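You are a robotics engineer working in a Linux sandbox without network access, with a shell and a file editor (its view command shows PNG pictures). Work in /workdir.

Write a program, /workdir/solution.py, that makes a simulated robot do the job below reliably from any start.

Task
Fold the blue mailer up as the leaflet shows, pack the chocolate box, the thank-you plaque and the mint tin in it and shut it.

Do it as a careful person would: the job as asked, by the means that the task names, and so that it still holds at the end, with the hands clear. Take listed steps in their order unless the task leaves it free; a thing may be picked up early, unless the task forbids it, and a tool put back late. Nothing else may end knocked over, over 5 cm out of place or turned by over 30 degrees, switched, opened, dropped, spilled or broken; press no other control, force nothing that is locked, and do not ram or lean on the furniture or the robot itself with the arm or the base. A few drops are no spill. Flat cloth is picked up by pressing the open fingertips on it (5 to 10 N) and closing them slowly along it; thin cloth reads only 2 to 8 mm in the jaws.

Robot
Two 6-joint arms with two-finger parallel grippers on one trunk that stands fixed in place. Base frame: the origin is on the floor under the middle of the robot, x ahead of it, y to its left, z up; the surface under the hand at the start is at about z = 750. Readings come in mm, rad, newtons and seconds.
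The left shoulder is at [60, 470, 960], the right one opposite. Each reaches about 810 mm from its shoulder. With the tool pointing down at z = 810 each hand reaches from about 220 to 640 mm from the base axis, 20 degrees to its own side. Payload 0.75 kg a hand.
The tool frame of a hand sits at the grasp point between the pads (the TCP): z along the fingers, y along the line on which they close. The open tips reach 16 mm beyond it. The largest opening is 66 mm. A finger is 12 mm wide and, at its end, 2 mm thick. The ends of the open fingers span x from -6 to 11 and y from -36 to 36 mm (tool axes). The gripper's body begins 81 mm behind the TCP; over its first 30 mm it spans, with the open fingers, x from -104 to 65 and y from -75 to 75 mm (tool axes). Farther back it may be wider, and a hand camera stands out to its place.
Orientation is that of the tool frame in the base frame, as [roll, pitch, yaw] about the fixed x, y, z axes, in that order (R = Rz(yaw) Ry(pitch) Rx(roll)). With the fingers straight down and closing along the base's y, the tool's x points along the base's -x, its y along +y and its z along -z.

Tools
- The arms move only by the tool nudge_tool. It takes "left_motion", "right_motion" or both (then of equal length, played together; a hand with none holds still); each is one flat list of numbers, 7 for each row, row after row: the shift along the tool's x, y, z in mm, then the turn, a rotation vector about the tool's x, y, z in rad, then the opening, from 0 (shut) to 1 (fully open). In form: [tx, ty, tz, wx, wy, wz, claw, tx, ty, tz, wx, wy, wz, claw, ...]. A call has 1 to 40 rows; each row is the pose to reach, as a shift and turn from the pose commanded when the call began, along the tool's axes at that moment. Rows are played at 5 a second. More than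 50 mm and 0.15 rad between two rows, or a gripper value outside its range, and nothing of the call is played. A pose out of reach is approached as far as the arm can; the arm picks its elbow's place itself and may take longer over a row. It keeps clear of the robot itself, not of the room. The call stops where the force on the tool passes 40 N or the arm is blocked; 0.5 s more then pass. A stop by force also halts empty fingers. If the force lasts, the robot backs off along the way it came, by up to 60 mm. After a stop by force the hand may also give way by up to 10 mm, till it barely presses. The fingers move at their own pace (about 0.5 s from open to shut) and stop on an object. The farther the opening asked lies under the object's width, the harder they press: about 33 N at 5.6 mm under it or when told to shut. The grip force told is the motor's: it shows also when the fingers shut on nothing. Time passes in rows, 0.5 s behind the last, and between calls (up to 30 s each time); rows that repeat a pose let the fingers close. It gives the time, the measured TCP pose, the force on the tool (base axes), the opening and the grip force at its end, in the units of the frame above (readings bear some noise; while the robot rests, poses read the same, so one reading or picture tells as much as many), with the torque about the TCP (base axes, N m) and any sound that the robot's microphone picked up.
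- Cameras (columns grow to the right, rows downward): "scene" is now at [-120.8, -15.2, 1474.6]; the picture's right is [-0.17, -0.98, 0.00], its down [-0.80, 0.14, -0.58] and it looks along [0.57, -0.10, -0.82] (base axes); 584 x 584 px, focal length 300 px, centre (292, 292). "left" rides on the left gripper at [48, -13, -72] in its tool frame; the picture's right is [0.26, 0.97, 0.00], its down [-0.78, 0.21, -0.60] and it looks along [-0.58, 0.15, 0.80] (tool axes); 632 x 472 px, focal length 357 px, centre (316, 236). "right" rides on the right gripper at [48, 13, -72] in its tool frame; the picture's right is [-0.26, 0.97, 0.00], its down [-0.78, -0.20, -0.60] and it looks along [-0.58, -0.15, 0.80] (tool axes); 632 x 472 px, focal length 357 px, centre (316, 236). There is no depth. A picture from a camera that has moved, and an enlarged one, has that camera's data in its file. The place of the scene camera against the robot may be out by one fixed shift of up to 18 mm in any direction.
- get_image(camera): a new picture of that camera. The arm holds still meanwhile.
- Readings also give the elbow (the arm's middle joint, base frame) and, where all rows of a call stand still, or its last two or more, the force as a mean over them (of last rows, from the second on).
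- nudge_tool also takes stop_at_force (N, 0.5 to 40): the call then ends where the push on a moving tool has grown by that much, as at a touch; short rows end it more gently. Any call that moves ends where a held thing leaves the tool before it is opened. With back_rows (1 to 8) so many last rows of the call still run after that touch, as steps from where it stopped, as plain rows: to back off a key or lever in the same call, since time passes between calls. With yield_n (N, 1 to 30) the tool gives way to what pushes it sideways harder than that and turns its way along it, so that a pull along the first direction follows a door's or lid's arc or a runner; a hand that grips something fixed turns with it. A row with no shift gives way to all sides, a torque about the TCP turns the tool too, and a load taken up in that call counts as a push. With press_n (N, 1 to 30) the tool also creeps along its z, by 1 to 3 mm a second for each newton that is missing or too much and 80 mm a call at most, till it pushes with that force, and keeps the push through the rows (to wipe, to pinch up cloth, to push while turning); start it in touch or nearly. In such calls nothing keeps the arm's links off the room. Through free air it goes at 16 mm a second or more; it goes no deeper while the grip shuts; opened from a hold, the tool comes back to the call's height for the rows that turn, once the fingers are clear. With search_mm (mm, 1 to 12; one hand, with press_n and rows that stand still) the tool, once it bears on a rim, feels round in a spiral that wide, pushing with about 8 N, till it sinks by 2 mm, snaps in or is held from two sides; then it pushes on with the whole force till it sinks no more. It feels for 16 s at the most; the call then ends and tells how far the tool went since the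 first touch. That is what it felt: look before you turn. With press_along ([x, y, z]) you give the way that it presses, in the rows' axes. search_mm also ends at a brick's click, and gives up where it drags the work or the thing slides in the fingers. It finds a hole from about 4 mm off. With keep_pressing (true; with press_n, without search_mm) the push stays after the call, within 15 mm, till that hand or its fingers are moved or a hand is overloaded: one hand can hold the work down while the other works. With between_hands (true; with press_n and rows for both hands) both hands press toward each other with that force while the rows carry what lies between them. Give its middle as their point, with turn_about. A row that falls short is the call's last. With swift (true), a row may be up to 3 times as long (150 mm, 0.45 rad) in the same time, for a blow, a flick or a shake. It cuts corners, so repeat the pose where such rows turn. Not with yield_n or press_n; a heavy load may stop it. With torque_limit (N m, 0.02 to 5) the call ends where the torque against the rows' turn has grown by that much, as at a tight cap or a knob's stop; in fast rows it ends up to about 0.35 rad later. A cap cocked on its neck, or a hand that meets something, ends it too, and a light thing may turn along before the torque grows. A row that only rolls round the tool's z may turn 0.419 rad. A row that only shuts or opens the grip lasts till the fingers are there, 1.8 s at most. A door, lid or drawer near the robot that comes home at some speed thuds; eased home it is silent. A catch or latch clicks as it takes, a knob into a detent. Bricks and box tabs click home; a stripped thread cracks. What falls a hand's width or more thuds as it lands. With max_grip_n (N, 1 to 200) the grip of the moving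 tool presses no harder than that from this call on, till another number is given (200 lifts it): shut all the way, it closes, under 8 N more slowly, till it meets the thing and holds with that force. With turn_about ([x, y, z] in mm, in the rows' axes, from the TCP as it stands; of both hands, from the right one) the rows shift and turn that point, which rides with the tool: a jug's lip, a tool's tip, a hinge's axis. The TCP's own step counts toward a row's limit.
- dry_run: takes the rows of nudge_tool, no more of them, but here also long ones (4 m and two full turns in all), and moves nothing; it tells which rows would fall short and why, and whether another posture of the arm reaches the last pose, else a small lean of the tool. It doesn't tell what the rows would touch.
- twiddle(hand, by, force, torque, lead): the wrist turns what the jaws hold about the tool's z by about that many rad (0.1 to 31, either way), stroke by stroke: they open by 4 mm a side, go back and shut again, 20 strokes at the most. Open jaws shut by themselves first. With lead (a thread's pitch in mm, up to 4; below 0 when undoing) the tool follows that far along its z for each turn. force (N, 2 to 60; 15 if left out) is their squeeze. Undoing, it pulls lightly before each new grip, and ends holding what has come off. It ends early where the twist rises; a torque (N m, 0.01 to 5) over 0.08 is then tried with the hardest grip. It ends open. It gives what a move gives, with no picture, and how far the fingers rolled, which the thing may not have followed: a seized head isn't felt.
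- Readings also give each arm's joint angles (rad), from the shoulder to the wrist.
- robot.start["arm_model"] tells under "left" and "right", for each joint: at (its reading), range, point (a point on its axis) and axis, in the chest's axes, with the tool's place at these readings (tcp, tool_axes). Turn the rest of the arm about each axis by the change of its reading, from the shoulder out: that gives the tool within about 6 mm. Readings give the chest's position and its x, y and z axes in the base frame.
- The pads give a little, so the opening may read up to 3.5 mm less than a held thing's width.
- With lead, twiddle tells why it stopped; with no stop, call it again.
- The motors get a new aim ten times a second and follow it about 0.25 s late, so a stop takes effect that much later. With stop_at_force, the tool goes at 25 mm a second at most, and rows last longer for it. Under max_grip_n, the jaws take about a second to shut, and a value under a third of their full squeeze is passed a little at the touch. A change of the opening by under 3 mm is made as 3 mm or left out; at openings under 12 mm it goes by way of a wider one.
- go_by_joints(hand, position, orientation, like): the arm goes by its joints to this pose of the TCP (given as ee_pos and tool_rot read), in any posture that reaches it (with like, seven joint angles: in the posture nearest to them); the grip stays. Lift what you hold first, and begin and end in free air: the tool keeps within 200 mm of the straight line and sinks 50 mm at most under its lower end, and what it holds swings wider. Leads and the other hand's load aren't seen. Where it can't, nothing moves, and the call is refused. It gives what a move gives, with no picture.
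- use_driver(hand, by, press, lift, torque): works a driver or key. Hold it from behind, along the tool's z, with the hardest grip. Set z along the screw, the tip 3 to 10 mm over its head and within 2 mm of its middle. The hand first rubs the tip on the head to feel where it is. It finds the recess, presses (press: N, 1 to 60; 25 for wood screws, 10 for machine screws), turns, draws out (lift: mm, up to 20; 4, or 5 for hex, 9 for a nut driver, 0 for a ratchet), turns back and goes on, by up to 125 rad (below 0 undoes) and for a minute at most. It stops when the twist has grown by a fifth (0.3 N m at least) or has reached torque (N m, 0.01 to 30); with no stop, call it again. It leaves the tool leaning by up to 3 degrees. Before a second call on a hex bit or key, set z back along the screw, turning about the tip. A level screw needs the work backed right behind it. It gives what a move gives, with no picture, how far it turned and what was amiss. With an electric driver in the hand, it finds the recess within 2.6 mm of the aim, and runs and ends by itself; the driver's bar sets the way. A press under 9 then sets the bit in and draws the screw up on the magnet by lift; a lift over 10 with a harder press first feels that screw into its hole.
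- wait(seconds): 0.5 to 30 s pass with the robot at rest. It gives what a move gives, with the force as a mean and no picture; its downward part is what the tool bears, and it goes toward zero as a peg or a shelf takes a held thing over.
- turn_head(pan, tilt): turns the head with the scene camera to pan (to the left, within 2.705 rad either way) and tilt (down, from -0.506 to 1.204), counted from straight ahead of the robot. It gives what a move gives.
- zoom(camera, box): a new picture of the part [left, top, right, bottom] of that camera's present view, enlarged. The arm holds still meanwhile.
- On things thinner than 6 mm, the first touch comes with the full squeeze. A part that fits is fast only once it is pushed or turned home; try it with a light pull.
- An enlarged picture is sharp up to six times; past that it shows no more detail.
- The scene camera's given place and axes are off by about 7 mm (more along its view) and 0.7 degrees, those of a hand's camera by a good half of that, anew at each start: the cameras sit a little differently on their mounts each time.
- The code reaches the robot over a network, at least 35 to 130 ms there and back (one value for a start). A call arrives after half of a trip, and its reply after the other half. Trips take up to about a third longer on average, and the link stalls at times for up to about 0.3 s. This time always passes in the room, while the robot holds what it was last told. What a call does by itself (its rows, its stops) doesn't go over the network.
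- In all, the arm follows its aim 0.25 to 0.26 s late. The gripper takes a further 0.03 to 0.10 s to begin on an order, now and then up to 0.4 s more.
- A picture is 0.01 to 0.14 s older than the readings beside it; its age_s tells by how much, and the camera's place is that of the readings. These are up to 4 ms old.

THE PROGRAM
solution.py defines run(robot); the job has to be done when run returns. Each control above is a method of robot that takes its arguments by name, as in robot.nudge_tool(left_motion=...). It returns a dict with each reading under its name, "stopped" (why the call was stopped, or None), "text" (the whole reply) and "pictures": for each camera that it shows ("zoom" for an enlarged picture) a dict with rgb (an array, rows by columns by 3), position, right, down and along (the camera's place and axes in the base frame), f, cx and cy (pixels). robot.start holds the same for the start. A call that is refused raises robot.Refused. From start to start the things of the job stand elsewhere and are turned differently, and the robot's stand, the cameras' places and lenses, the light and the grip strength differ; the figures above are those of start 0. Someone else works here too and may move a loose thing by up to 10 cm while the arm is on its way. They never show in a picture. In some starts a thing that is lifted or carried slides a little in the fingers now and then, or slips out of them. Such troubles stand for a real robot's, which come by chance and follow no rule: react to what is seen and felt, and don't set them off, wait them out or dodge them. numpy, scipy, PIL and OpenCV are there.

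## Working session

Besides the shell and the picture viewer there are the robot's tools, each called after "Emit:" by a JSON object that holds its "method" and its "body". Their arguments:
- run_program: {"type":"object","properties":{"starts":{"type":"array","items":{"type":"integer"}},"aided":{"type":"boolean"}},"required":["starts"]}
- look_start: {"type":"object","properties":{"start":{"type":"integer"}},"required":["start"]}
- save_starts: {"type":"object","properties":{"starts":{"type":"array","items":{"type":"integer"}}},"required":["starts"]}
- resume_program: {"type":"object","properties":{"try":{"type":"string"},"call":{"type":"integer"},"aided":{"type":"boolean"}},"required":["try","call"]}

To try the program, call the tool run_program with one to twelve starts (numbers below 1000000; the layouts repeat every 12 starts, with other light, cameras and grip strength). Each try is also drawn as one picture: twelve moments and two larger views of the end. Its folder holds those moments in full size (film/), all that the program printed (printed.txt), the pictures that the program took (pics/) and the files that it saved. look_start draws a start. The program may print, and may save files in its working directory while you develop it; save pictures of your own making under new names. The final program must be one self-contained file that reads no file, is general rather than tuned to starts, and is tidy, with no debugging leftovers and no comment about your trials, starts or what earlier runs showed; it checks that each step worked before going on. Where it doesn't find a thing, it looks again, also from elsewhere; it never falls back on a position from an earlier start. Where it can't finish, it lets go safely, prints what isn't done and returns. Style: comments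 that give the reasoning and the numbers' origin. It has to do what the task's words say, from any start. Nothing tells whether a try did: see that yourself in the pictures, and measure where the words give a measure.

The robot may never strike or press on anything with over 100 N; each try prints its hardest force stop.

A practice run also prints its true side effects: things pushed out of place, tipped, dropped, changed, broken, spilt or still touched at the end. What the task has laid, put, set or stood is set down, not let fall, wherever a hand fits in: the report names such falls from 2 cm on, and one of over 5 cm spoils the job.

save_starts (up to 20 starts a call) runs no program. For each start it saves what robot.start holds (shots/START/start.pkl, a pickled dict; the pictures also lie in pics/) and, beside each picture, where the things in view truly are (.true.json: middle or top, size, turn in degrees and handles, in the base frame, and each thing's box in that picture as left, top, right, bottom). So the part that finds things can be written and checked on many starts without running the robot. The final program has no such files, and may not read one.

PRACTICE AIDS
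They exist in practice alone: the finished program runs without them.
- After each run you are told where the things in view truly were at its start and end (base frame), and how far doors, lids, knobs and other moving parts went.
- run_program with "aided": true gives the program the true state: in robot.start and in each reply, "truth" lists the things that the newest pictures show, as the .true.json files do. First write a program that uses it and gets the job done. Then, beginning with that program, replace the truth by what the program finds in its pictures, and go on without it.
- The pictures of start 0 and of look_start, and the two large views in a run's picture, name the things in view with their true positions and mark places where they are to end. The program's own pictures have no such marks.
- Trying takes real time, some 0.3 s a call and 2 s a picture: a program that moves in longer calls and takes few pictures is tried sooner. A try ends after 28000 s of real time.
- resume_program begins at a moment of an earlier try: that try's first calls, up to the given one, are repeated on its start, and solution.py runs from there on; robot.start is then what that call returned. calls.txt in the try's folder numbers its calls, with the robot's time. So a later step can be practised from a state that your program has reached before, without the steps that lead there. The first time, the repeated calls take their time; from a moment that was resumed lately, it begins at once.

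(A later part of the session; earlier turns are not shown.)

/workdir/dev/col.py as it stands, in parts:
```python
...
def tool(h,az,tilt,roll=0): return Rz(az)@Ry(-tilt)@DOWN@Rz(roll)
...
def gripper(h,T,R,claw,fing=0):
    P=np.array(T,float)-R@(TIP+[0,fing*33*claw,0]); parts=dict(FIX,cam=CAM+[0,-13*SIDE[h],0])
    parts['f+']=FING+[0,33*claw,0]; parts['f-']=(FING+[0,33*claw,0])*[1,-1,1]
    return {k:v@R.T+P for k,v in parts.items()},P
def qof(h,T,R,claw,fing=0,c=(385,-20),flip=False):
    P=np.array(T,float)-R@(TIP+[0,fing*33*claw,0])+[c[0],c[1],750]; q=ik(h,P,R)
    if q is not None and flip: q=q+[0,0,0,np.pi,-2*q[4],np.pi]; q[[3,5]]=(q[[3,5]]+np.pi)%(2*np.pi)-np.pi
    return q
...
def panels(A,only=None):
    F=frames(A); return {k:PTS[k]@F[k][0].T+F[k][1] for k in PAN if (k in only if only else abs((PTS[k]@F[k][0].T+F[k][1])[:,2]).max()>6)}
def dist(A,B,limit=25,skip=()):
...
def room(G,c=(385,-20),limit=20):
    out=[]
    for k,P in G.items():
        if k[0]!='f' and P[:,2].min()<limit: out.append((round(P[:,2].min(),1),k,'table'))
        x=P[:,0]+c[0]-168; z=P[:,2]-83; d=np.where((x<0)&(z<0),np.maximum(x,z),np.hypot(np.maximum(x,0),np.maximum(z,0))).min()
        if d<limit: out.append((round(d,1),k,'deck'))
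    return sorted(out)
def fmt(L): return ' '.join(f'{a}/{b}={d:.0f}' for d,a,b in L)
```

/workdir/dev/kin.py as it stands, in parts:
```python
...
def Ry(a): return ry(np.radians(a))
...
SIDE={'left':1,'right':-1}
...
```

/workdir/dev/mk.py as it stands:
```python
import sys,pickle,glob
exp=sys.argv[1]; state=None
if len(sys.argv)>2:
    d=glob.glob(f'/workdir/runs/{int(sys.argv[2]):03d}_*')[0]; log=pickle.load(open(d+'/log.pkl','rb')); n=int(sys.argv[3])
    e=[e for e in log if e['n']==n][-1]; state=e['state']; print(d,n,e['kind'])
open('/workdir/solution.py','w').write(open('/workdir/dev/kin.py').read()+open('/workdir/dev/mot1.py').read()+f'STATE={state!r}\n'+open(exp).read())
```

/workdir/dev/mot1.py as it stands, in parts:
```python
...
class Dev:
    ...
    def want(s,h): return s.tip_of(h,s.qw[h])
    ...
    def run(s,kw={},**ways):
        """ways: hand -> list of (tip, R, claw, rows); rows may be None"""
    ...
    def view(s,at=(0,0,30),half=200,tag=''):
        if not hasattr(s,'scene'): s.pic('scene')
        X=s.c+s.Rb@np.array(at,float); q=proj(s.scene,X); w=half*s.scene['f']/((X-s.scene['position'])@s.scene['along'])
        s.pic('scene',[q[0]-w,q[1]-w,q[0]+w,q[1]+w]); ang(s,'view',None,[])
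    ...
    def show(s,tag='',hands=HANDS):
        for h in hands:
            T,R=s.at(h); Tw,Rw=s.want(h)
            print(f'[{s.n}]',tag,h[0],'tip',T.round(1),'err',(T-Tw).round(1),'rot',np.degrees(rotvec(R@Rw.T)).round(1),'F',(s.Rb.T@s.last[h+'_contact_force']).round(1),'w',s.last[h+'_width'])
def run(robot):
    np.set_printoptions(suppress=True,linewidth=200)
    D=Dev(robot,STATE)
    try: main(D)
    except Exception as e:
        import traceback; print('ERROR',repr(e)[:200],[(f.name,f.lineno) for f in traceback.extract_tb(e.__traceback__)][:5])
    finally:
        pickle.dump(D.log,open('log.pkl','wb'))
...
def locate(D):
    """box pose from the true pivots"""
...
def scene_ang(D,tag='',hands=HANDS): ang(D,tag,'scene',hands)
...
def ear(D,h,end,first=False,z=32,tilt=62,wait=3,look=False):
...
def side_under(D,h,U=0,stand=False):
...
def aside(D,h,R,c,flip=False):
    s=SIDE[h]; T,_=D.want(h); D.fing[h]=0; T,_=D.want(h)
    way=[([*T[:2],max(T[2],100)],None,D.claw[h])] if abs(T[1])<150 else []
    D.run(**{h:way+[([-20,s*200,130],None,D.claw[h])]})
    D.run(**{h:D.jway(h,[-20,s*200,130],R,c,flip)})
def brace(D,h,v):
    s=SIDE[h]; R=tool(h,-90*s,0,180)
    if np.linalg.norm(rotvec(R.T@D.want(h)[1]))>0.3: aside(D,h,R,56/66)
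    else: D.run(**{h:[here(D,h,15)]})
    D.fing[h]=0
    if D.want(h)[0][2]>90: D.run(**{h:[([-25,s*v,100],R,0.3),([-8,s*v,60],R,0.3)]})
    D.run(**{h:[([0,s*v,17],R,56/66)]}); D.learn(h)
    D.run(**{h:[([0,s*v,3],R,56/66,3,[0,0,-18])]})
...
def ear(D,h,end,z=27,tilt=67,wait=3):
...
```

```bash
cd /workdir; cat dev/kin.py; cat dev/col.py; cat dev/vis0.py; cat dev/mont.py; cat dev/tips.py; cat dev/jerr.py; cat dev/geom.py
```

```text
import numpy as np, pickle, json
from scipy.spatial.transform import Rotation as Rot

def rpy(r): return Rot.from_euler('xyz', r).as_matrix()
def rx(a): c,s=np.cos(a),np.sin(a); return np.array([[1,0,0],[0,c,-s],[0,s,c]])
def ry(a): c,s=np.cos(a),np.sin(a); return np.array([[c,0,s],[0,1,0],[-s,0,c]])
def rz(a): c,s=np.cos(a),np.sin(a); return np.array([[c,-s,0],[s,c,0],[0,0,1]])
def Rz(a): return rz(np.radians(a))
def Ry(a): return ry(np.radians(a))
def Rx(a): return rx(np.radians(a))
def unit(v): v=np.asarray(v,float); return v/np.linalg.norm(v)
def rotvec(R): return Rot.from_matrix(R).as_rotvec()
def rotmat(w): return Rot.from_rotvec(w).as_matrix()
DOWN = np.array([[-1.,0,0],[0,1,0],[0,0,-1]])
HANDS=('left','right')
SIDE={'left':1,'right':-1}
UPPER=np.array([59.55,0,300.]); FORE=300.; HAND=199.7
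Q_LO=np.array([-3.054,-1.815,0.035,-3.054,-1.832,-3.054]); Q_HI=np.array([3.054,1.221,3.106,3.054,2.199,3.054])
FLANGE=np.array([[0,0,1.],[0,1,0],[-1,0,0]])
def shoulder(h): return np.array([60.,470.*SIDE[h],960.])
def joints(r,h):
    """read joint angles, all counted as on the right arm"""
    q=np.array(r[h+'_joint angles'])[[0,1,3,4,5,6]]
    return q*np.array([-1,1,1,-1,1,-1]) if h=='left' else q
def chain(h,q):
    S=shoulder(h); R1=rz(q[0]); R2=R1@ry(q[1]); E=S+R2@UPPER
    R3=R2@ry(q[2]-np.pi/2); W=E+R3[:,0]*FORE; R4=R3@rx(q[3]); R5=R4@ry(q[4]); R6=R5@rx(q[5])
    P=W+R6[:,0]*HAND
    axes=np.array([[0,0,1.],R1[:,1],R1[:,1],R3[:,0],R4[:,1],R5[:,0]]); pts=np.array([S,S,E,W,W,W])
    return P,R6@FLANGE,axes,pts
def fk(h,q): return chain(h,q)[:2]
def jac(h,q):
    P,R,a,p=chain(h,q); return np.r_[np.cross(a,P-p).T,a.T]
def ik(h,P,R,near=None):
    S=shoulder(h); W=np.asarray(P)-R[:,2]*HAND-S
    q1=np.arctan2(W[1],W[0]); r=np.hypot(W[0],W[1]); d=np.linalg.norm(W); L=np.linalg.norm(UPPER)
    if d>L+FORE-0.01 or d<30: return None
    b=np.arctan2(UPPER[0],UPPER[2])
    up=np.arctan2(r,W[2])-np.arccos((L*L+d*d-FORE**2)/(2*L*d))
    q2=up-b; q3=np.pi-np.arccos((L*L+FORE**2-d*d)/(2*L*FORE))+b
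    M=(rz(q1)@ry(q2+q3-np.pi/2)).T@R@FLANGE.T
    q5=np.arccos(np.clip(M[0,0],-1,1)); q4=np.arctan2(M[1,0],-M[2,0]); q6=np.arctan2(M[0,1],M[0,2])
    q=np.array([q1,q2,q3,q4,q5,q6])
    if near is not None:
        alt=q+[0,0,0,np.pi,-2*q5,np.pi]
        c=[]
        for k in (q,alt):
            k=k.copy(); k[[3,5]]=near[[3,5]]+(k[[3,5]]-near[[3,5]]+np.pi)%(2*np.pi)-np.pi; c.append(k)
        q=min(c,key=lambda k:np.abs(k-near).sum())
    return q
def within(q,m=0.03): return q is not None and (q>Q_LO+m).all() and (q<Q_HI-m).all()
exec(open('/workdir/dev/kin.py').read())
from scipy.spatial import ConvexHull, cKDTree
import cv2
np.set_printoptions(suppress=True,linewidth=200)
TIP=np.array([3.6,0,15.4])
def tool(h,az,tilt,roll=0): return Rz(az)@Ry(-tilt)@DOWN@Rz(roll)
def surf(V,step=4):
    V=np.array(V,float); out=[]
    for a,b,c in V[ConvexHull(V).simplices]:
        n=int(max(np.linalg.norm(a-b),np.linalg.norm(a-c),np.linalg.norm(b-c))/step)+1
        i,j=np.meshgrid(range(n+1),range(n+1)); k=i+j<=n
        out.append(a+np.outer(i[k],b-a)/n+np.outer(j[k],c-a)/n)
    P=np.concatenate(out); return P[np.unique(np.round(P/(step*0.7)),axis=0,return_index=True)[1]]
def boxv(x,y,z): return [(a,b,c) for a in x for b in y for c in z]
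FING=surf(boxv((-1.4,8.6),(0,2),(15.4,))+boxv((-21,21.5),(4,23.5),(-33,))+boxv((-27,27),(5.7,25.5),(-50,))+boxv((-19,19),(5,26),(-72,)),3)
FIX={'rail':surf(boxv((-19,19),(-75,75),(-72,-97))),'body':surf(boxv((-32,32),(-36,36),(-97,-215)),6),
 'bracket':np.r_[surf(boxv((-108,-65),(-22,22),(-135,-93))),surf(boxv((-65,-30),(-14,14),(-135,-105)))]}
CAM=surf(boxv((41,59),(-9,9),(-91,-73)))
def gripper(h,T,R,claw,fing=0):
    P=np.array(T,float)-R@(TIP+[0,fing*33*claw,0]); parts=dict(FIX,cam=CAM+[0,-13*SIDE[h],0])
    parts['f+']=FING+[0,33*claw,0]; parts['f-']=(FING+[0,33*claw,0])*[1,-1,1]
    return {k:v@R.T+P for k,v in parts.items()},P
def qof(h,T,R,claw,fing=0,c=(385,-20),flip=False):
    P=np.array(T,float)-R@(TIP+[0,fing*33*claw,0])+[c[0],c[1],750]; q=ik(h,P,R)
    if q is not None and flip: q=q+[0,0,0,np.pi,-2*q[4],np.pi]; q[[3,5]]=(q[[3,5]]+np.pi)%(2*np.pi)-np.pi
    return q
def fill(poly,step=3):
    poly=np.array(poly,float); lo,hi=poly.min(0),poly.max(0)
    g=np.stack(np.meshgrid(np.arange(lo[0],hi[0],step),np.arange(lo[1],hi[1],step)),-1).reshape(-1,2); g=g[[cv2.pointPolygonTest(poly.astype(np.float32),(float(a),float(b)),False)>=0 for a,b in g]]
    e=np.concatenate([np.linspace(a,b,int(np.linalg.norm(a-b)/step)+2) for a,b in zip(poly,np.roll(poly,-1,0))])
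    g=np.r_[g,e]; return np.c_[g,g[:,0]*0]
rect=lambda u0,u1,v0,v1:[(u0,v0),(u1,v0),(u1,v1),(u0,v1)]
EAR=[(59.3,94.9),(59.3,146.5),(113.5,146.5),(127,121),(128.5,94.9)]
PAN={'fw':(None,(-56.5,0),(0,1),rect(-130.5,-56.5,-94.9,94.9)),'bw':(None,(56.5,0),(0,-1),rect(56.5,131.4,-94.9,94.9)),
 'lid':('bw',(131.4,0),(0,-1),rect(131.4,238.5,-87.2,87.2)),'tf':('lid',(238.5,0),(0,-1),[(238.5,82),(284,82),(300,75),(307,59),(307,-59),(300,-75),(284,-82),(238.5,-82)])}
for n,s in (('l',1),('r',-1)):
    m=lambda P,a=1:[(a*u,s*v) for u,v in P]
    PAN[n+'be']=('bw',(0,s*94.9),(s,0),m(EAR)); PAN[n+'fe']=('fw',(0,s*94.9),(s,0),m(EAR,-1))
    PAN[n+'wing']=('lid',(0,s*87.2),(s,0),m([(132,87.2),(134,100),(137.5,111),(146,124),(160,138),(178.5,152),(209.5,152),(231.5,87.2)]))
    PAN[n+'ow']=(None,(0,s*98.1),(s,0),m(rect(-57.5,57.5,98.1,173.3))); PAN[n+'wt']=(n+'ow',(0,s*173.3),(s,0),m(rect(-57.5,57.5,173.3,180.1)))
    PAN[n+'iw']=(n+'wt',(0,s*180.1),(s,0),m([(-53.5,180.1),(53.5,180.1),(50.7,251.5),(-50.7,251.5)]))
PTS={k:fill(v[3]) for k,v in PAN.items()}
def frames(A):
    F={None:(np.eye(3),np.array([0,0,1.4]))}
    for k,(par,p,ax,_) in PAN.items():
        R0,t0=F[par]; Q=rotmat(np.radians(A.get(k,0))*np.array([*ax,0.])); p=np.array([*p,0.]); F[k]=(R0@Q,t0+R0@(p-Q@p))
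    return F
def panels(A,only=None):
    F=frames(A); return {k:PTS[k]@F[k][0].T+F[k][1] for k in PAN if (k in only if only else abs((PTS[k]@F[k][0].T+F[k][1])[:,2]).max()>6)}
def dist(A,B,limit=25,skip=()):
    out=[]
    for b,Q in B.items():
        t=None
        for a,P in A.items():
            if (a,b) in skip or ((P.min(0)-Q.max(0)>limit)|(Q.min(0)-P.max(0)>limit)).any(): continue
            t=t or cKDTree(Q); d=t.query(P,distance_upper_bound=limit)[0].min()
            if d<limit: out.append((round(d,1),a,b))
    return sorted(out)
def room(G,c=(385,-20),limit=20):
    out=[]
    for k,P in G.items():
        if k[0]!='f' and P[:,2].min()<limit: out.append((round(P[:,2].min(),1),k,'table'))
        x=P[:,0]+c[0]-168; z=P[:,2]-83; d=np.where((x<0)&(z<0),np.maximum(x,z),np.hypot(np.maximum(x,0),np.maximum(z,0))).min()
        if d<limit: out.append((round(d,1),k,'deck'))
    return sorted(out)
def fmt(L): return ' '.join(f'{a}/{b}={d:.0f}' for d,a,b in L)
from scipy import ndimage as ndi
from scipy.optimize import least_squares
HALF=[(-130.5,11),(-130.5,94.9),(-128.5,94.9),(-127,121),(-113.5,146.5),(-63,146.5),(-59.3,143),None,
 (-57.5,146.5),(-57.5,173.3),(-53.5,173.3),(-50.7,251.5),None,(-17,251.5),(17,251.5),None,(50.7,251.5),(53.5,173.3),(57.5,173.3),(57.5,146.5),None,
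 (59.3,143),(63,146.5),(113.5,146.5),(127,121),(128.5,100),None,(134,100),(137.5,111),(146,124),(160,138),(178.5,152),(209.5,152),(231.5,87.2),(238.5,87.2),(238.5,82),(284,82),(295,79),(304,70.5),(307,59),(307,0)]
def outline(half=HALF,step=4):
    P=[];N=[];I=[]
    for s in (1,-1):
        pts=[(-130.5,11)]+list(half)
        for k,(a,b) in enumerate(zip(half,half[1:])):
            if a is None or b is None: continue
            a=np.array(a,float);b=np.array(b,float);L=np.linalg.norm(b-a)
            if L<6: continue
            t=(b-a)/L; n=np.array([-t[1],t[0]])
            for f in np.linspace(2,L-2,max(1,int(L/step))):
                P.append((a+t*f)*[1,s]);N.append(n*[1,s]);I.append(k)
    return np.array(P),np.array(N),np.array(I)
def blueness(rgb):
    f=cv2.GaussianBlur(rgb.astype(np.float32),(0,0),0.7)
    return (f[...,2]-f[...,0])/(f[...,2]+f[...,0]+12), f
def sample(im,q): return ndi.map_coordinates(im,[q[...,1]-0.5,q[...,0]-0.5],order=1,mode='nearest')
def cam_of(p): return p['position'].copy(),np.c_[p['right'],p['down'],p['along']]
def with_cam(p,C,R):
    q=dict(p); q.update(position=C,right=R[:,0],down=R[:,1],along=R[:,2]); return q
def edge_search(p,B,F,X,Xn,reach):
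    """blue inside, table outside"""
    q=proj(p,X); n=proj(p,X+Xn*0.5)-q
    t=proj(p,X+np.cross(Xn,[0,0,1.])*0.5)-q; t/=np.linalg.norm(t,axis=1)[:,None]
    n=n-t*(n*t).sum(1)[:,None]; n/=np.linalg.norm(n,axis=1)[:,None]
    s=np.arange(-reach-3,reach+3.01,0.5); Q=q[:,None]+n[:,None]*s[None,:,None]
    b=sample(B,Q); r=sample(F[...,0],Q)
    score=b[:,:-12]-b[:,12:]; 
    g=r[:,7:-5]-r[:,5:-7]
    ok=(score>0.17)&(b[:,12:]<0.12)&(r[:,12:]>r[:,:-12]*1.3)&(r[:,12:]>30)
    val=np.where(ok,g/(r[:,12:]+5),0)*(1-0.3*np.abs(s[6:-6])/reach); k=val.argmax(1); i=np.arange(len(k))
    kk=np.clip(k,1,g.shape[1]-2); a,b_,c=g[i,kk-1],g[i,kk],g[i,kk+1]
    sub=np.clip(0.5*(a-c)/np.where(np.abs(a-2*b_+c)<1e-6,1,a-2*b_+c),-1,1)
    d=s[6:-6][kk]+0.5*sub
    H,W=B.shape; e=q+n*d[:,None]
    good=(val[i,k]>0.05)&(e[:,0]>4)&(e[:,0]<W-4)&(e[:,1]>4)&(e[:,1]<H-4)&((X-p['position'])@p['along']>20)
    return e,n,good
def fit_cam(p,c,Rb,top=752.6,half=HALF,reaches=(40,25,12,6,3,3)):
    B,F=blueness(p['rgb']); P,N,I=outline(half)
    X=np.c_[P,P[:,0]*0]@Rb.T+[c[0],c[1],top]; Xn=np.c_[N,N[:,0]*0]@Rb.T
    C,R=cam_of(p)
    for reach in reaches:
        pp=with_cam(p,C,R); Y=X.copy(); Y[((C-X)*Xn).sum(1)>0,2]=750.
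        e,n,g=edge_search(pp,B,F,Y,Xn,reach)
        def res(x):
            r=((proj(with_cam(p,C+x[:3],rotmat(x[3:]*0.01)@R),Y[g])-e[g])*n[g]).sum(1)
            return np.r_[r,x[:3]*(0.3 if reach>15 else 0.001)]
        s=least_squares(res,np.zeros(6),loss='cauchy',f_scale=max(0.5,reach/5))
        C=C+s.x[:3]; R=rotmat(s.x[3:]*0.01)@R
    return C,R,dict(res=s.fun[:-3],I=I[g],P=P[g],N=N[g],Y=Y,e=e[g],cov=np.linalg.inv(s.jac.T@s.jac)*0.1,n=n[g],Yg=Y[g],Xn=Xn[g])
import sys,glob
from PIL import Image, ImageDraw
def mont(files,cols,out='/tmp/m.png',scale=1.0,gain=1.0):
    ims=[Image.open(f).convert('RGB') for f in files]
    w=max(i.size[0] for i in ims);h=max(i.size[1] for i in ims)
    w2,h2=int(w*scale),int(h*scale)
    W=Image.new('RGB',(w2*cols,h2*((len(ims)+cols-1)//cols)))
    for k,(i,f) in enumerate(zip(ims,files)):
        i=i.resize((int(i.size[0]*scale),int(i.size[1]*scale)),Image.LANCZOS)
        if gain!=1: i=i.point(lambda v:int(255*(v/255)**(1/gain)))
        ImageDraw.Draw(i).text((3,3),f.split('/')[-1],fill=(255,255,0))
        W.paste(i,((k%cols)*w2,(k//cols)*h2))
    W.save(out)
if __name__=='__main__':
    cols=int(sys.argv[1]);scale=float(sys.argv[2]);gain=float(sys.argv[3])
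    mont(sys.argv[4:],cols,scale=scale,gain=gain)
import sys,glob
for f in ('kin','mot1'): exec(open(f'/workdir/dev/{f}.py').read())
np.set_printoptions(suppress=True,linewidth=200)
log=pickle.load(open(glob.glob(f'/workdir/runs/{int(sys.argv[2]):03d}_*')[0]+'/log.pkl','rb'))
for e in log:
    if e['kind']!='move' or e['n']<int(sys.argv[3]) or e['n']>int(sys.argv[4]): continue
    class R: start=e['r']
    D=Dev(R,e['state']); D.show('',[h for h in HANDS if h[0] in sys.argv[1]])
import sys,glob
exec(open('/workdir/dev/lib.py').read())
for a in sys.argv[2:]:
  log=pickle.load(open(glob.glob(f'/workdir/runs/{int(a):03d}_*')[0]+'/log.pkl','rb'))
  for e in log:
    if e['kind']!='move': continue
    st=pickle.loads(e['state']); r=e['r']
    for h in e['hands']:
        if h[0] not in sys.argv[1]: continue
        q=ik(h,np.array(r[h+'_ee_pos']),rpy(r[h+'_tool_rot']),joints(r,h)); qc=ik(h,*st['cmd'][h],q)
        tau=jac(h,q).T@np.r_[np.array(r[h+'_contact_force'])/1000,r[h+'_torque']]
        print(e['n'],h[0],'q-qw',np.degrees(q-st['qw'][h]).round(1),'q-qc',np.degrees(q-qc).round(1),'dir',st['dir'][h].round(0).astype(int),'tau',tau.round(1))
import json,numpy as np
# flat geometry from the true pivots, averaged over the layouts
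from collections import defaultdict
from scipy.optimize import least_squares
D=defaultdict(list)
for i in range(12):
    T={}
    for c in ['scene','left','right']:
        for t in json.load(open(f'shots/{i}/pics/000_{c}.true.json'))['things']: T[t['name']]=t
    b=T['blue mailer']; 
    a=np.radians(b['yaw']+90)
    # refine yaw from the two inner walls
    if 'blue mailer left inner wall' in T and 'blue mailer right inner wall' in T:
        d=np.array(T['blue mailer left inner wall']['centre'])-T['blue mailer right inner wall']['centre']; a=np.arctan2(-d[0],d[1])
    R=np.array([[np.cos(a),np.sin(a)],[-np.sin(a),np.cos(a)]])
    for n,t in T.items():
        if 'pivot' in t:
            for k in ('centre','pivot'): D[n,k].append(R@(np.array(t[k][:2])-b['centre'][:2]))
            if 'handles' in t: D[n,'h'].append(R@(np.array(t['handles'][0][:2])-b['centre'][:2]))
for k in sorted(D): print(k,len(D[k]),np.mean(D[k],0).round(1),np.std(D[k],0).round(1))
```

```bash
cd /workdir; ls runs/042_start2 runs/042_start2/pics | head -60; tail -30 runs/042_start2/printed.txt; tail -5 runs/042_start2/calls.txt; ls pics shots | head -40
```

```text
runs/042_start2:
calls.txt
film
film.png
log.pkl
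pics
printed.txt
solution.py

runs/042_start2/pics:
061_scene.json
061_scene.png
071_right.json
071_right.png
077_scene.json
077_scene.png
079_scene.json
079_scene.png
081_scene.json
081_scene.png
093_scene.json
093_scene.png
097_scene.json
097_scene.png
100_scene.json
100_scene.png
102_scene.json
102_scene.png
105_scene.json
105_scene.png
108_scene.json
108_scene.png
110_scene.json
110_scene.png
56 up bw=89 fw=65 lbe=-43 lid=-32 ([390.0, -21.0, 751.0], 5.0, 0) [33.5 85.4  2.8] [-85.4  52.4  55.6]
[59]  l tip [33.9 84.9  2.8] err [-0.1  0.9 -0.2] rot [ 1.2 -1.3 -1.6] F [-1.1  6.1 24.8] w 0.0
[59]  r tip [ 5.8 55.6 35. ] err [11.  -4.4  2.4] rot [ 0.  -1.4 -0.4] F [-6.  -4.   7.6] w 22.9
60  fw=154 lfe=-55 rbe=-43 rfe=-55 rwing=10 ([391.0, -21.0, 751.0], 5.0, 0) [33.9 84.9  2.8] [ 5.8 55.6 35. ]
62  bw=88 fw=91 lfe=-29 rfe=-29 ([392.0, -22.0, 751.0], 5.0, 0) [34.7 84.   3.2] [ -96.3 -147.3  112.4]
64 box [390.7 -20.1] 5.6 bw=88 lbe=-43 lfe=-29 lid=-32 rfe=-29
67 hop left 1.2 [ 0.1  0.2  0.4  1.1  0.7 -1. ]
[73] brace r tip [  1.2 -14.3   2.9] err [ 1.2 -4.3 -0.1] rot [-0.9 -0.1  0.3] F [ 0.2  0.9 27.1] w 56.4
74  bw=84 fw=90 ([391.0, -20.0, 751.0], 6.0, 0) [-23.3 201.9 126.4] [  1.2 -14.3   2.9]
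77 peg fw=78 lfe=149 ([391.0, -20.0, 751.0], 6.0, 0) [-42.9  68.8  25.6]
[79] pinch l tip [-52.9  68.1  24.3] err [-0.4  0.1 -2.7] rot [ 0.2  0.3 -0.4] F [-5.   5.1  5.3] w 6.2
80  fw=89 lfe=172 ([391.0, -20.0, 751.0], 6.0, 0)
82 ear fw=87 lfe=99 ([391.0, -20.0, 751.0], 6.0, 0) [-10.  179.5  25.4]
85 peg bw=82 lbe=152 ([391.0, -20.0, 751.0], 6.0, 0) [41.5 66.3 25.7]
[87] pinch l tip [52.7 67.1 25.1] err [ 0.2 -0.9 -1.9] rot [-0.3  0.4  0.5] F [ 8.3 -7.2 -6.3] w 6.2
88  bw=87 lbe=172 lid=-38 ([391.0, -20.0, 751.0], 6.0, 0)
90 ear bw=85 lbe=99 lid=-37 ([391.0, -20.0, 751.0], 6.0, 0) [  7.6 181.1  25.1]
STOPPED stopped in row 2 (right hand): the force on the tool passed its limit at 40 N (the readings are from after the stop); the commanded pose is now the measured one
ERROR RuntimeError('stopped') [('run', 191), ('main', 398), ('unbrace', 381), ('run', 139)]
87 149.9 s wait
88 150.0 s get_image
89 152.4 s nudge_tool
90 152.5 s get_image
91 153.3 s nudge_tool
pics:

shots:
0
1
10
11
2
3
4
5
6
7
8
9
```

```bash
cd /workdir; cat /tmp/e.py; ls runs/040_start2/pics runs/038_start2/pics | head -80; cat runs/040_start2/printed.txt; echo; cat runs/038_start2/printed.txt | tail -30; echo; cat runs/036_start2/printed.txt | tail; echo; cat runs/030_start2/printed.txt | tail -20
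```

```text
def main(D):
    front_wall(D)
    for h,o in (('left','right'),('right','left')):
        s=SIDE[h]
        aside(D,h,tool(h,-90*s,67),0,True); brace(D,o,10); D.show('brace',[o]); scene_ang(D)
        for end in (-1,1): ear(D,h,end)
        if h=='left': unbrace(D,o)
    locate(D); D.view([0,0,50],220)
runs/038_start2/pics:
151_left.json
151_left.png
155_scene.json
155_scene.png
157_scene.json
157_scene.png
159_scene.json
159_scene.png
161_scene.json
161_scene.png

runs/040_start2/pics:
156_scene.json
156_scene.png
158_scene.json
158_scene.png
160_scene.json
160_scene.png
162_scene.json
162_scene.png
164_scene.json
164_scene.png
166_zoom.json
166_zoom.png
168_zoom.json
168_zoom.png
124 30 bw=79 fw=87 lbe=100 lfe=95 liw=47 lwing=1 low=90 lwt=19 rbe=-5 rfe=-12 ([398.0, -30.0, 751.0], 2.0, 0) [-3.4 84.7 89.9]
126 95 bw=80 lbe=111 liw=62 low=89 lwt=49 ([398.0, -30.0, 751.0], 2.0, 0) [-3.2 81.1 78.5]
128 140 bw=81 lbe=114 lfe=119 liw=77 low=91 lwt=38 ([398.0, -30.0, 751.0], 2.0, 0) [ 4.  67.6 71.5]
130 shut bw=80 fw=86 lbe=98 lfe=104 liw=128 lwt=-4 ([398.0, -30.0, 751.0], 2.0, 0) [ 4.8 86.2 69.3]
[130]  l tip [ 4.8 86.2 69.3] err [ 4.8 -8.5 25.3] rot [-1.9 -1.7 -0.3] F [-0.9 -2.  33.5] w 23.2
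132 view lbe=90 lfe=90 liw=122 low=90 lwt=58 ([398.0, -29.0, 751.0], 2.0, 0)
134 view liw=68 low=51 lwt=27 ([398.0, -29.0, 751.0], 2.0, 0)

122 raised bw=79 fw=87 lbe=100 lfe=95 liw=26 lwing=1 low=88 lwt=5 rbe=-5 rfe=-12 ([398.0, -30.0, 751.0], 2.0, 0) [-0.  94.9 99.6]
124 70 lfe=104 liw=42 low=91 lwt=16 ([398.0, -30.0, 751.0], 2.0, 0) [-0.3 75.  98.6]
126 112 lbe=89 lfe=95 liw=110 low=87 lwt=21 ([398.0, -30.0, 751.0], 2.0, 0) [-1.7 73.5 64.6]
128 145 lbe=90 lfe=93 liw=129 low=90 lwt=18 ([398.0, -30.0, 751.0], 2.0, 0) [-1.  73.4 50.7]
STOPPED stopped in row 2 (left hand): the held thing left the tool; the commanded pose is now the measured one
ERROR RuntimeError('stopped') [('run', 191), ('main', 328), ('side_roll', 322), ('run', 139)]

125 t62 bw=78 fw=78 lbe=136 lfe=136 low=97 ([398.0, -30.0, 751.0], 3.0, 0) [ 5.3 89.6 82.5]
127 t48 bw=75 fw=76 lbe=141 lfe=141 liw=24 low=99 lwt=7 ([398.0, -30.0, 751.0], 3.0, 0) [ 2.  86.2 82.4]
129 t34 bw=73 fw=74 lbe=134 lfe=134 liw=34 lwt=11 ([398.0, -30.0, 751.0], 3.0, 0) [ 2.  85.8 82.7]
131 t20 bw=72 fw=72 liw=39 low=100 lwt=20 ([398.0, -30.0, 751.0], 3.0, 0) [ 2.  83.4 82.4]
132 view  ([398.0, -30.0, 751.0], 3.0, 0)
134 t0 bw=70 fw=71 lbe=131 liw=10 low=101 lwt=76 ([398.0, -30.0, 751.0], 3.0, 0) [ 2.1 78.7 78.1]
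136 w22 bw=67 fw=68 lbe=153 lfe=154 liw=-13 low=104 lwt=114 ([398.0, -30.0, 751.0], 3.0, 0) [ 2.1 71.8 73.5]
[138] shut l tip [ 1.7 73.8 69.3] err [  1.7 -26.7  36.3] rot [-4.4 -3.1 -1.9] F [  2.4 -11.5  21.5] w 4.7
139 view bw=53 fw=66 lbe=154 lfe=162 liw=-12 lwt=135 ([398.0, -30.0, 751.0], 3.0, 0)
141 view bw=58 fw=70 lbe=101 lfe=98 liw=1 low=66 lwt=85 ([398.0, -29.0, 751.0], 3.0, 0)

117 up bw=76 fw=78 lbe=100 lfe=99 liw=42 lwing=1 lwt=11 rfe=-23 ([386.0, -21.0, 751.0], -1.0, 0) [  0.  224.3  59.5]
119 under liw=16 lwt=0 rbe=-1 ([386.0, -21.0, 751.0], -1.0, 0) [  1.  217.4   2.3]
121 raised liw=23 low=83 lwt=5 ([387.0, -21.0, 751.0], -1.0, 0) [  1.6 104.   96.5]
123  lbe=102 lfe=104 low=93 lwt=6 ([387.0, -21.0, 751.0], -1.0, 0) [-0.9 97.9 54.5]
125 t62 bw=75 lbe=127 lfe=136 liw=29 low=97 lwt=12 ([387.0, -21.0, 751.0], -1.0, 0) [-1.3 98.3 53.6]
127 t48 bw=72 fw=76 lbe=141 lfe=150 liw=35 low=101 lwt=17 ([387.0, -21.0, 751.0], -1.0, 0) [-0.1 99.4 56. ]
129 t34 bw=70 fw=75 lbe=136 liw=36 lwt=50 ([387.0, -21.0, 751.0], -1.0, 0) [  1.2 100.9  55.4]
131 t20 fw=76 lbe=133 liw=35 lwt=64 ([387.0, -21.0, 751.0], -1.0, 0) [ 0.6 98.6 57.7]
132 view  ([387.0, -21.0, 751.0], -1.0, 0)
134 t0 fw=75 lbe=134 lfe=154 liw=40 low=102 lwt=61 ([387.0, -21.0, 751.0], -1.0, 0) [ 0.8 85.8 67.8]
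STOPPED stopped in row 4 (left hand): the force on the tool passed its limit at 45 N (the readings are from after the stop); the commanded pose is now the measured one
ERROR RuntimeError('stopped') [('run', 191), ('main', 271), ('side_roll', 266), ('run', 139)]
```

View /workdir/runs/042_start2/film.png

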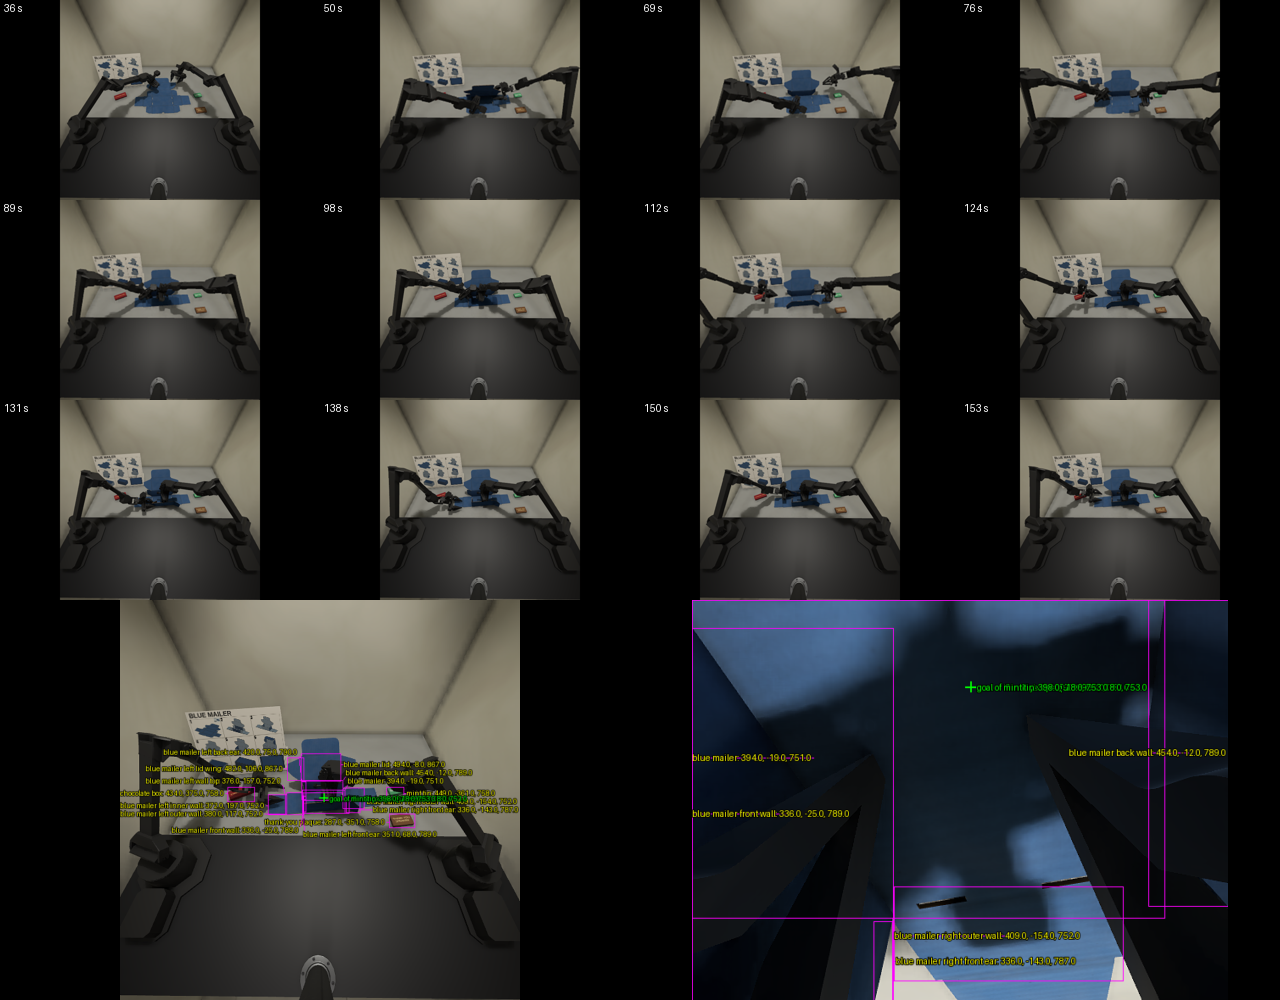

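```bash
cd /workdir; cat > /tmp/c.py <<'E'
exec(open('/workdir/dev/col.py').read())
for h,o in (('left','right'),('right','left')):
  s=SIDE[h]; n=h[0]
  for roll in (90,):
    RT=lambda t,l=0:Ry(-l)@tool(h,-90*s,t,roll*s)
    f=s if roll==90 else -s   # inner finger
    Go,_=gripper(o,[-3,-s*52,3],tool(o,90*s,0,180),50/66)
    print(h,roll)
    base=dict(fw=89,bw=86,lid=-36,lfe=95,lbe=95,rfe=95,rbe=95)
    for tag,T,R,c,ff,A in [('lift',[0,s*259,1],RT(20),1,-f,{}),('under',[0,s*240,6],RT(44),0,f,{}),('r45',[0,s*185,85],RT(64),0,f,{}),('r90',[0,s*97,120],RT(70),0.5,f,{}),
        ('45',[5,s*68,110],RT(59,5),64/66,f,{}),('90',[10,s*56,83],RT(37,15),55/66,f,{}),('130',[14,s*64.5,57],RT(18,24),38/66,f,{}),('180',[18,s*89.9,38],RT(0,30),10/66,f,{}),('press',[27,s*89.9,12],RT(0,36),10/66,f,{})]:
        G,_=gripper(h,T,R,c,ff); q=qof(h,T,R,c,ff); q2=qof(h,T,R,c,ff,flip=True)
        Pn=panels(base,['fw','bw','lid','tf',n+'wing'])
        print(tag,np.degrees(q).round(0),np.degrees(q2[3:]).round(0),fmt(dist(G,Pn,20)),'|',fmt(dist(G,Go,25)),'|',fmt(room(G)))
E
python3 /tmp/c.py
```

```text
left 90
lift [-30.  27. 115. -34.  32. 178.] [146. -32.  -2.]  |  | 
under [ -17.   32.  123.  -80.   42. -127.] [100. -42.  53.]  |  | rail/table=17
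r45 [ -19.   29.  123.  -93.   58. -122.] [ 87. -58.  58.]  |  | 
r90 [ -30.   32.  115. -105.   57. -123.] [ 75. -57.  57.]  |  | 
45 [ -35.   32.  111. -100.   44. -128.] [ 80. -44.  52.]  |  | 
90 [ -44.   28.  107.  -64.   19. -161.] [116. -19.  19.]  |  | 
130 [-53.  30. 102.  21.  20. 113.] [-159.  -20.  -67.]  |  | 
180 [-60.  37.  93.  41.  42.  92.] [-139.  -42.  -88.] f+/fw=17 | rail/cam=24 | 
press [-61.  41.  94.  55.  39.  77.] [-125.  -39. -103.] rail/fw=9 body/fw=11 f+/fw=15 f-/fw=18 bracket/fw=20 | rail/cam=21 | 
right 90
lift [ 25.  25. 120.  36.  32. 175.] [-144.  -32.   -5.]  |  | 
under [ 11.  31. 125.  76.  45. 124.] [-104.  -45.  -56.]  |  | rail/table=17
r45 [ 13.  28. 125.  88.  61. 120.] [-92. -61. -60.]  |  | 
r90 [ 24.  30. 120. 101.  61. 121.] [-79. -61. -59.]  |  | 
45 [ 30.  30. 117.  98.  47. 124.] [-82. -47. -56.]  |  | 
90 [ 40.  25. 114.  73.  20. 149.] [-107.  -20.  -31.]  |  | 
130 [  50.   26.  110.  -21.   16. -116.] [159. -16.  64.]  |  | 
180 [ 57.  32. 102. -44.  37. -89.] [136. -37.  91.] f-/fw=17 | rail/cam=24 | 
press [ 58.  37. 103. -61.  35. -72.] [119. -35. 108.] rail/fw=9 body/fw=11 f-/fw=15 f+/fw=18 bracket/fw=19 | rail/cam=21 | 
```

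```bash
cd /workdir; cat >> dev/mot1.py <<'E'
def unbrace(D,h):
    T,R=D.want(h); D.run(**{h:[(T+[0,0,4],R,D.claw[h],2),(T+[0,0,10],R,D.claw[h],1),(T+[0,0,16],R,0.3,2),([-10,T[1],60],R,0.3),([-25,T[1],100],R,0.3)]})
def side_roll(D,h,U=2):
    s=SIDE[h]; D.fing[h]=-s; RT=lambda t:Ry(-np.interp(t,[0,55],[12,0]))@tool(h,-90*s,t,-90*s); kw={'max_grip_n':200}
    def at(v,z,t,w=None,F=(0,0),n=2):
        if w is None: w=(100-v)/np.cos(np.radians(t))
        return ([U,s*v,z],RT(t),w/66,n,[0,-s*F[0],-F[1]])
    for way in ([at(84,97,56,20,(4.5,0.5)),at(72,96,48,40,(4,1.5))],[at(60,92,38,56,(3,2)),at(50,80,26,58,(2,2.5))],[at(47,66,18,None,(2,2.5)),at(51,49,10,None,(2,2))],
        [at(63,33,4,None,(2,2)),at(78,22,0,None,(1,2))],[at(93,17,0,None,(0,2),3)]):
        D.run(kw,**{h:way}); scene_ang(D,'',[h])
    D.show('',[h]); D.view([0,s*70,50],120)
    T,R=D.want(h); D.fing[h]=0; T,R=D.want(h)
    D.run(kw,**{h:[(T,R,0.6,4)]}); D.view([0,s*70,50],120)
E
cat > /tmp/e.py <<'E'
def main(D):
    unbrace(D,'right')
    h,o='right','left'; s=-1
    aside(D,h,tool(h,-90*s,67),0,True); brace(D,o,52); D.show('brace',[o]); scene_ang(D)
    for end in (-1,1): ear(D,h,end,wait=0.5)
    locate(D)
    aside(D,h,tool(h,-90*s,20,-90*s),1)
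    side_under(D,h); side_roll(D,h)
E
python3 dev/mk.py /tmp/e.py 42 90
```

```text
/workdir/runs/042_start2 90 pic
```

Emit:
{"method": "resume_program", "body": {"try": "042_start2", "call": 90, "aided": true}}

```text
start 2: the program ran to its end; ended at 235 s after 56 calls; force stops 1, the hardest at 40 N; side effects: gift box right inner is still touched; gift box left front ear is still touched; gift box left dust is still touched; gift box left back ear is still touched; picture: runs/043_start2/film.png
truly, at the start (base frame, mm): blue mailer middle [346.0, -65.0, 751.0], turned -74.0 degrees; chocolate box middle [434.0, 375.0, 758.0], turned -63.0 degrees; blue mailer inside top [350.0, -64.0, 753.0], turned -74.0 degrees; thank-you plaque middle [287.0, -351.0, 758.0], turned -83.0 degrees; mint tin middle [449.0, -361.0, 758.0], turned -79.0 degrees; blue mailer left outer wall middle [309.0, 66.0, 751.0], turned to -0.0 degrees (shut 90.0, open 0.0); blue mailer left back ear middle [402.0, 76.0, 751.0], turned to 0.0 degrees (shut 90.0, open 0.0); blue mailer right inner wall middle [405.0, -274.0, 751.0], turned to 0.0 degrees (shut 90.0, open 0.0); blue mailer left wall top middle [297.0, 105.0, 751.0], turned to 0.0 degrees (shut 90.0, open 0.0); blue mailer back wall middle [436.0, -39.0, 751.0], turned to -0.0 degrees (shut 90.0, open 0.0); blue mailer right wall top middle [394.0, -235.0, 751.0], turned to 0.0 degrees (shut 90.0, open 0.0); blue mailer left inner wall middle [286.0, 144.0, 751.0], turned to 0.0 degrees (shut 90.0, open 0.0); blue mailer left front ear middle [224.0, 25.0, 751.0], turned to -0.0 degrees (shut 90.0, open 0.0); blue mailer left lid wing middle [493.0, 96.0, 751.0], turned to 0.0 degrees (shut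 90.0, open 0.0); blue mailer front wall middle [256.0, -91.0, 751.0], turned to -0.0 degrees (shut 90.0, open 0.0); blue mailer right outer wall middle [383.0, -196.0, 751.0], turned to -0.0 degrees (shut 90.0, open 0.0)
truly, at the end (base frame, mm): blue mailer middle [400.0, -66.0, 752.0], turned -80.0 degrees; chocolate box middle [434.0, 375.0, 758.0], turned -63.0 degrees; blue mailer inside top [404.0, -65.0, 753.0], turned -80.0 degrees; thank-you plaque middle [341.0, -360.0, 758.0], turned -82.0 degrees; mint tin middle [450.0, -355.0, 758.0], turned -79.0 degrees; blue mailer right inner wall middle [414.0, -143.0, 792.0], turned to 64.0 degrees (shut 90.0, open 0.0); blue mailer left outer wall middle [375.0, 68.0, 752.0], turned to 0.0 degrees (shut 90.0, open 0.0); blue mailer right outer wall middle [418.0, -163.0, 789.0], turned to 89.1 degrees (shut 90.0, open 0.0); blue mailer right front ear middle [383.0, -166.0, 790.0], turned to 89.4 degrees (shut 90.0, open 0.0); blue mailer left front ear middle [327.0, 41.0, 788.0], turned to 18.6 degrees (shut 90.0, open 0.0); blue mailer left back ear middle [434.0, 62.0, 788.0], turned to 7.1 degrees (shut 90.0, open 0.0); blue mailer right wall top middle [417.0, -160.0, 826.0], turned to 93.0 degrees (shut 90.0, open 0.0); blue mailer right back ear middle [451.0, -153.0, 790.0], turned to 89.4 degrees (shut 90.0, open 0.0); blue mailer front wall middle [341.0, -77.0, 789.0], turned to 84.7 degrees (shut 90.0, open 0.0); blue mailer left wall top middle [368.0, 108.0, 752.0], turned to 0.2 degrees (shut 90.0, open 0.0); blue mailer back wall middle [459.0, -55.0, 789.0], turned to 84.6 degrees (shut 90.0, open 0.0)
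truly, parts that move: blue mailer left outer wall turns from 90 (shut) to 0 (open) degrees: -0 at the start, -0 to 0.1 on the way, 0 at the end; blue mailer left back ear turns from 90 (shut) to 0 (open) degrees: 0 at the start, -43.1 to 172 on the way, 7.1 at the end; blue mailer right inner wall turns from 90 (shut) to 0 (open) degrees: 0 at the start, 0 to 64 on the way, 64 at the end; blue mailer left wall top turns from 90 (shut) to 0 (open) degrees: 0 at the start, 0 to 0.4 on the way, 0.2 at the end; blue mailer back wall turns from 90 (shut) to 0 (open) degrees: -0 at the start, -0 to 90.2 on the way, 84.6 at the end; blue mailer right wall top turns from 90 (shut) to 0 (open) degrees: 0 at the start, -1.1 to 94 on the way, 93 at the end; blue mailer left inner wall turns from 90 (shut) to 0 (open) degrees: 0 at the start, 0 to 0 on the way, -0 at the end; blue mailer left front ear turns from 90 (shut) to 0 (open) degrees: -0 at the start, -54.8 to 172 on the way, 18.6 at the end
94 hop right 1.3 [ 0.1  0.3  0.4 -1.   0.5  0.9]
98 hop left 1.2 [ 0.   0.2  0.2  0.  -0.2 -0.1]
[102] brace l tip [ 1.5 55.3  2.8] err [ 1.5  3.3 -0.2] rot [ 0.6  0.  -0.1] F [ 1.7 -2.1 30.2] w 55.5
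103  bw=83 fw=87 lfe=99 lid=-37 rfe=-29 ([390.0, -20.0, 751.0], 6.0, 0) [ 1.5 55.3  2.8] [ -25.  -201.3  125.7]
106 peg fw=84 rbe=-43 rfe=137 ([391.0, -20.0, 751.0], 6.0, 0) [-35.4 -73.1  33.2]
[108] pinch r tip [-47.6 -71.6  32.9] err [ 4.9 -3.6  5.9] rot [ 0.3 -0.1 -0.3] F [-10.7 -10.8  29.8] w 5.9
109  fw=92 lid=-36 rwing=10 ([392.0, -19.0, 751.0], 7.0, 0)
111 ear fw=86 rfe=93 ([393.0, -19.0, 751.0], 7.0, 0) [  -8.8 -174.2   33.5]
114 peg bw=80 rbe=145 ([393.0, -19.0, 751.0], 7.0, 0) [ 42.4 -65.8  24.3]
[116] pinch r tip [ 54.4 -68.8  24.6] err [ 1.9 -0.8 -2.4] rot [ 0.1  0.6 -0.6] F [10.5  4.7 -5.7] w 6.5
117  bw=85 lid=-39 rbe=172 ([391.0, -20.0, 751.0], 6.0, 0)
119 ear bw=84 rbe=93 ([391.0, -20.0, 751.0], 6.0, 0) [   6.9 -181.4   22.7]
120 box [390.6 -20.4] 5.7 bw=84 fw=86 lfe=99 rbe=93 rfe=93 rwing=10
123 hop right 1.3 [-0.2  0.4  0.1  1.2 -0.3 -1.3]
129 up riw=45 rwt=12 ([391.0, -20.0, 751.0], 6.0, 0) [   1.4 -219.8   63.2]
133 raised riw=24 row=88 rwt=4 ([392.0, -20.0, 751.0], 6.0, 0) [ -0.6 -93.1  99.8]
135  fw=85 rbe=120 rfe=125 row=92 rwt=57 ([392.0, -20.0, 751.0], 6.0, 0) [ -1.  -60.7 112.5]
137  rbe=108 rfe=113 riw=10 rwt=86 ([392.0, -20.0, 751.0], 6.0, 0) [ -1.5 -36.  104.9]
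STOPPED stopped in row 4 (right hand): the force on the tool passed its limit at 40 N (the readings are from after the stop); the commanded pose is now the measured one
139  lid=-36 rbe=107 rfe=112 riw=17 rwt=82 ([393.0, -19.0, 751.0], 7.0, 0) [  4.8 -36.9  97.8]
141  lfe=73 rbe=89 rfe=89 riw=61 row=89 rwt=94 ([392.0, -32.0, 752.0], 7.0, 0) [ -1.6 -57.8  35.5]
143  bw=85 lbe=66 lfe=50 riw=63 ([392.0, -39.0, 752.0], 9.0, 0) [ -3.3 -76.9  25.7]
[143]  r tip [ -3.3 -76.9  25.7] err [-5.3 16.1  8.7] rot [ 1.4 -1.2  1.4] F [ 5.8 11.8  3.1] w 6.2
144 view lbe=65 ([392.0, -39.0, 752.0], 9.0, 0)
146 view lbe=7 lfe=19 riw=64 rwt=93 ([400.0, -66.0, 752.0], 10.0, 0)
```

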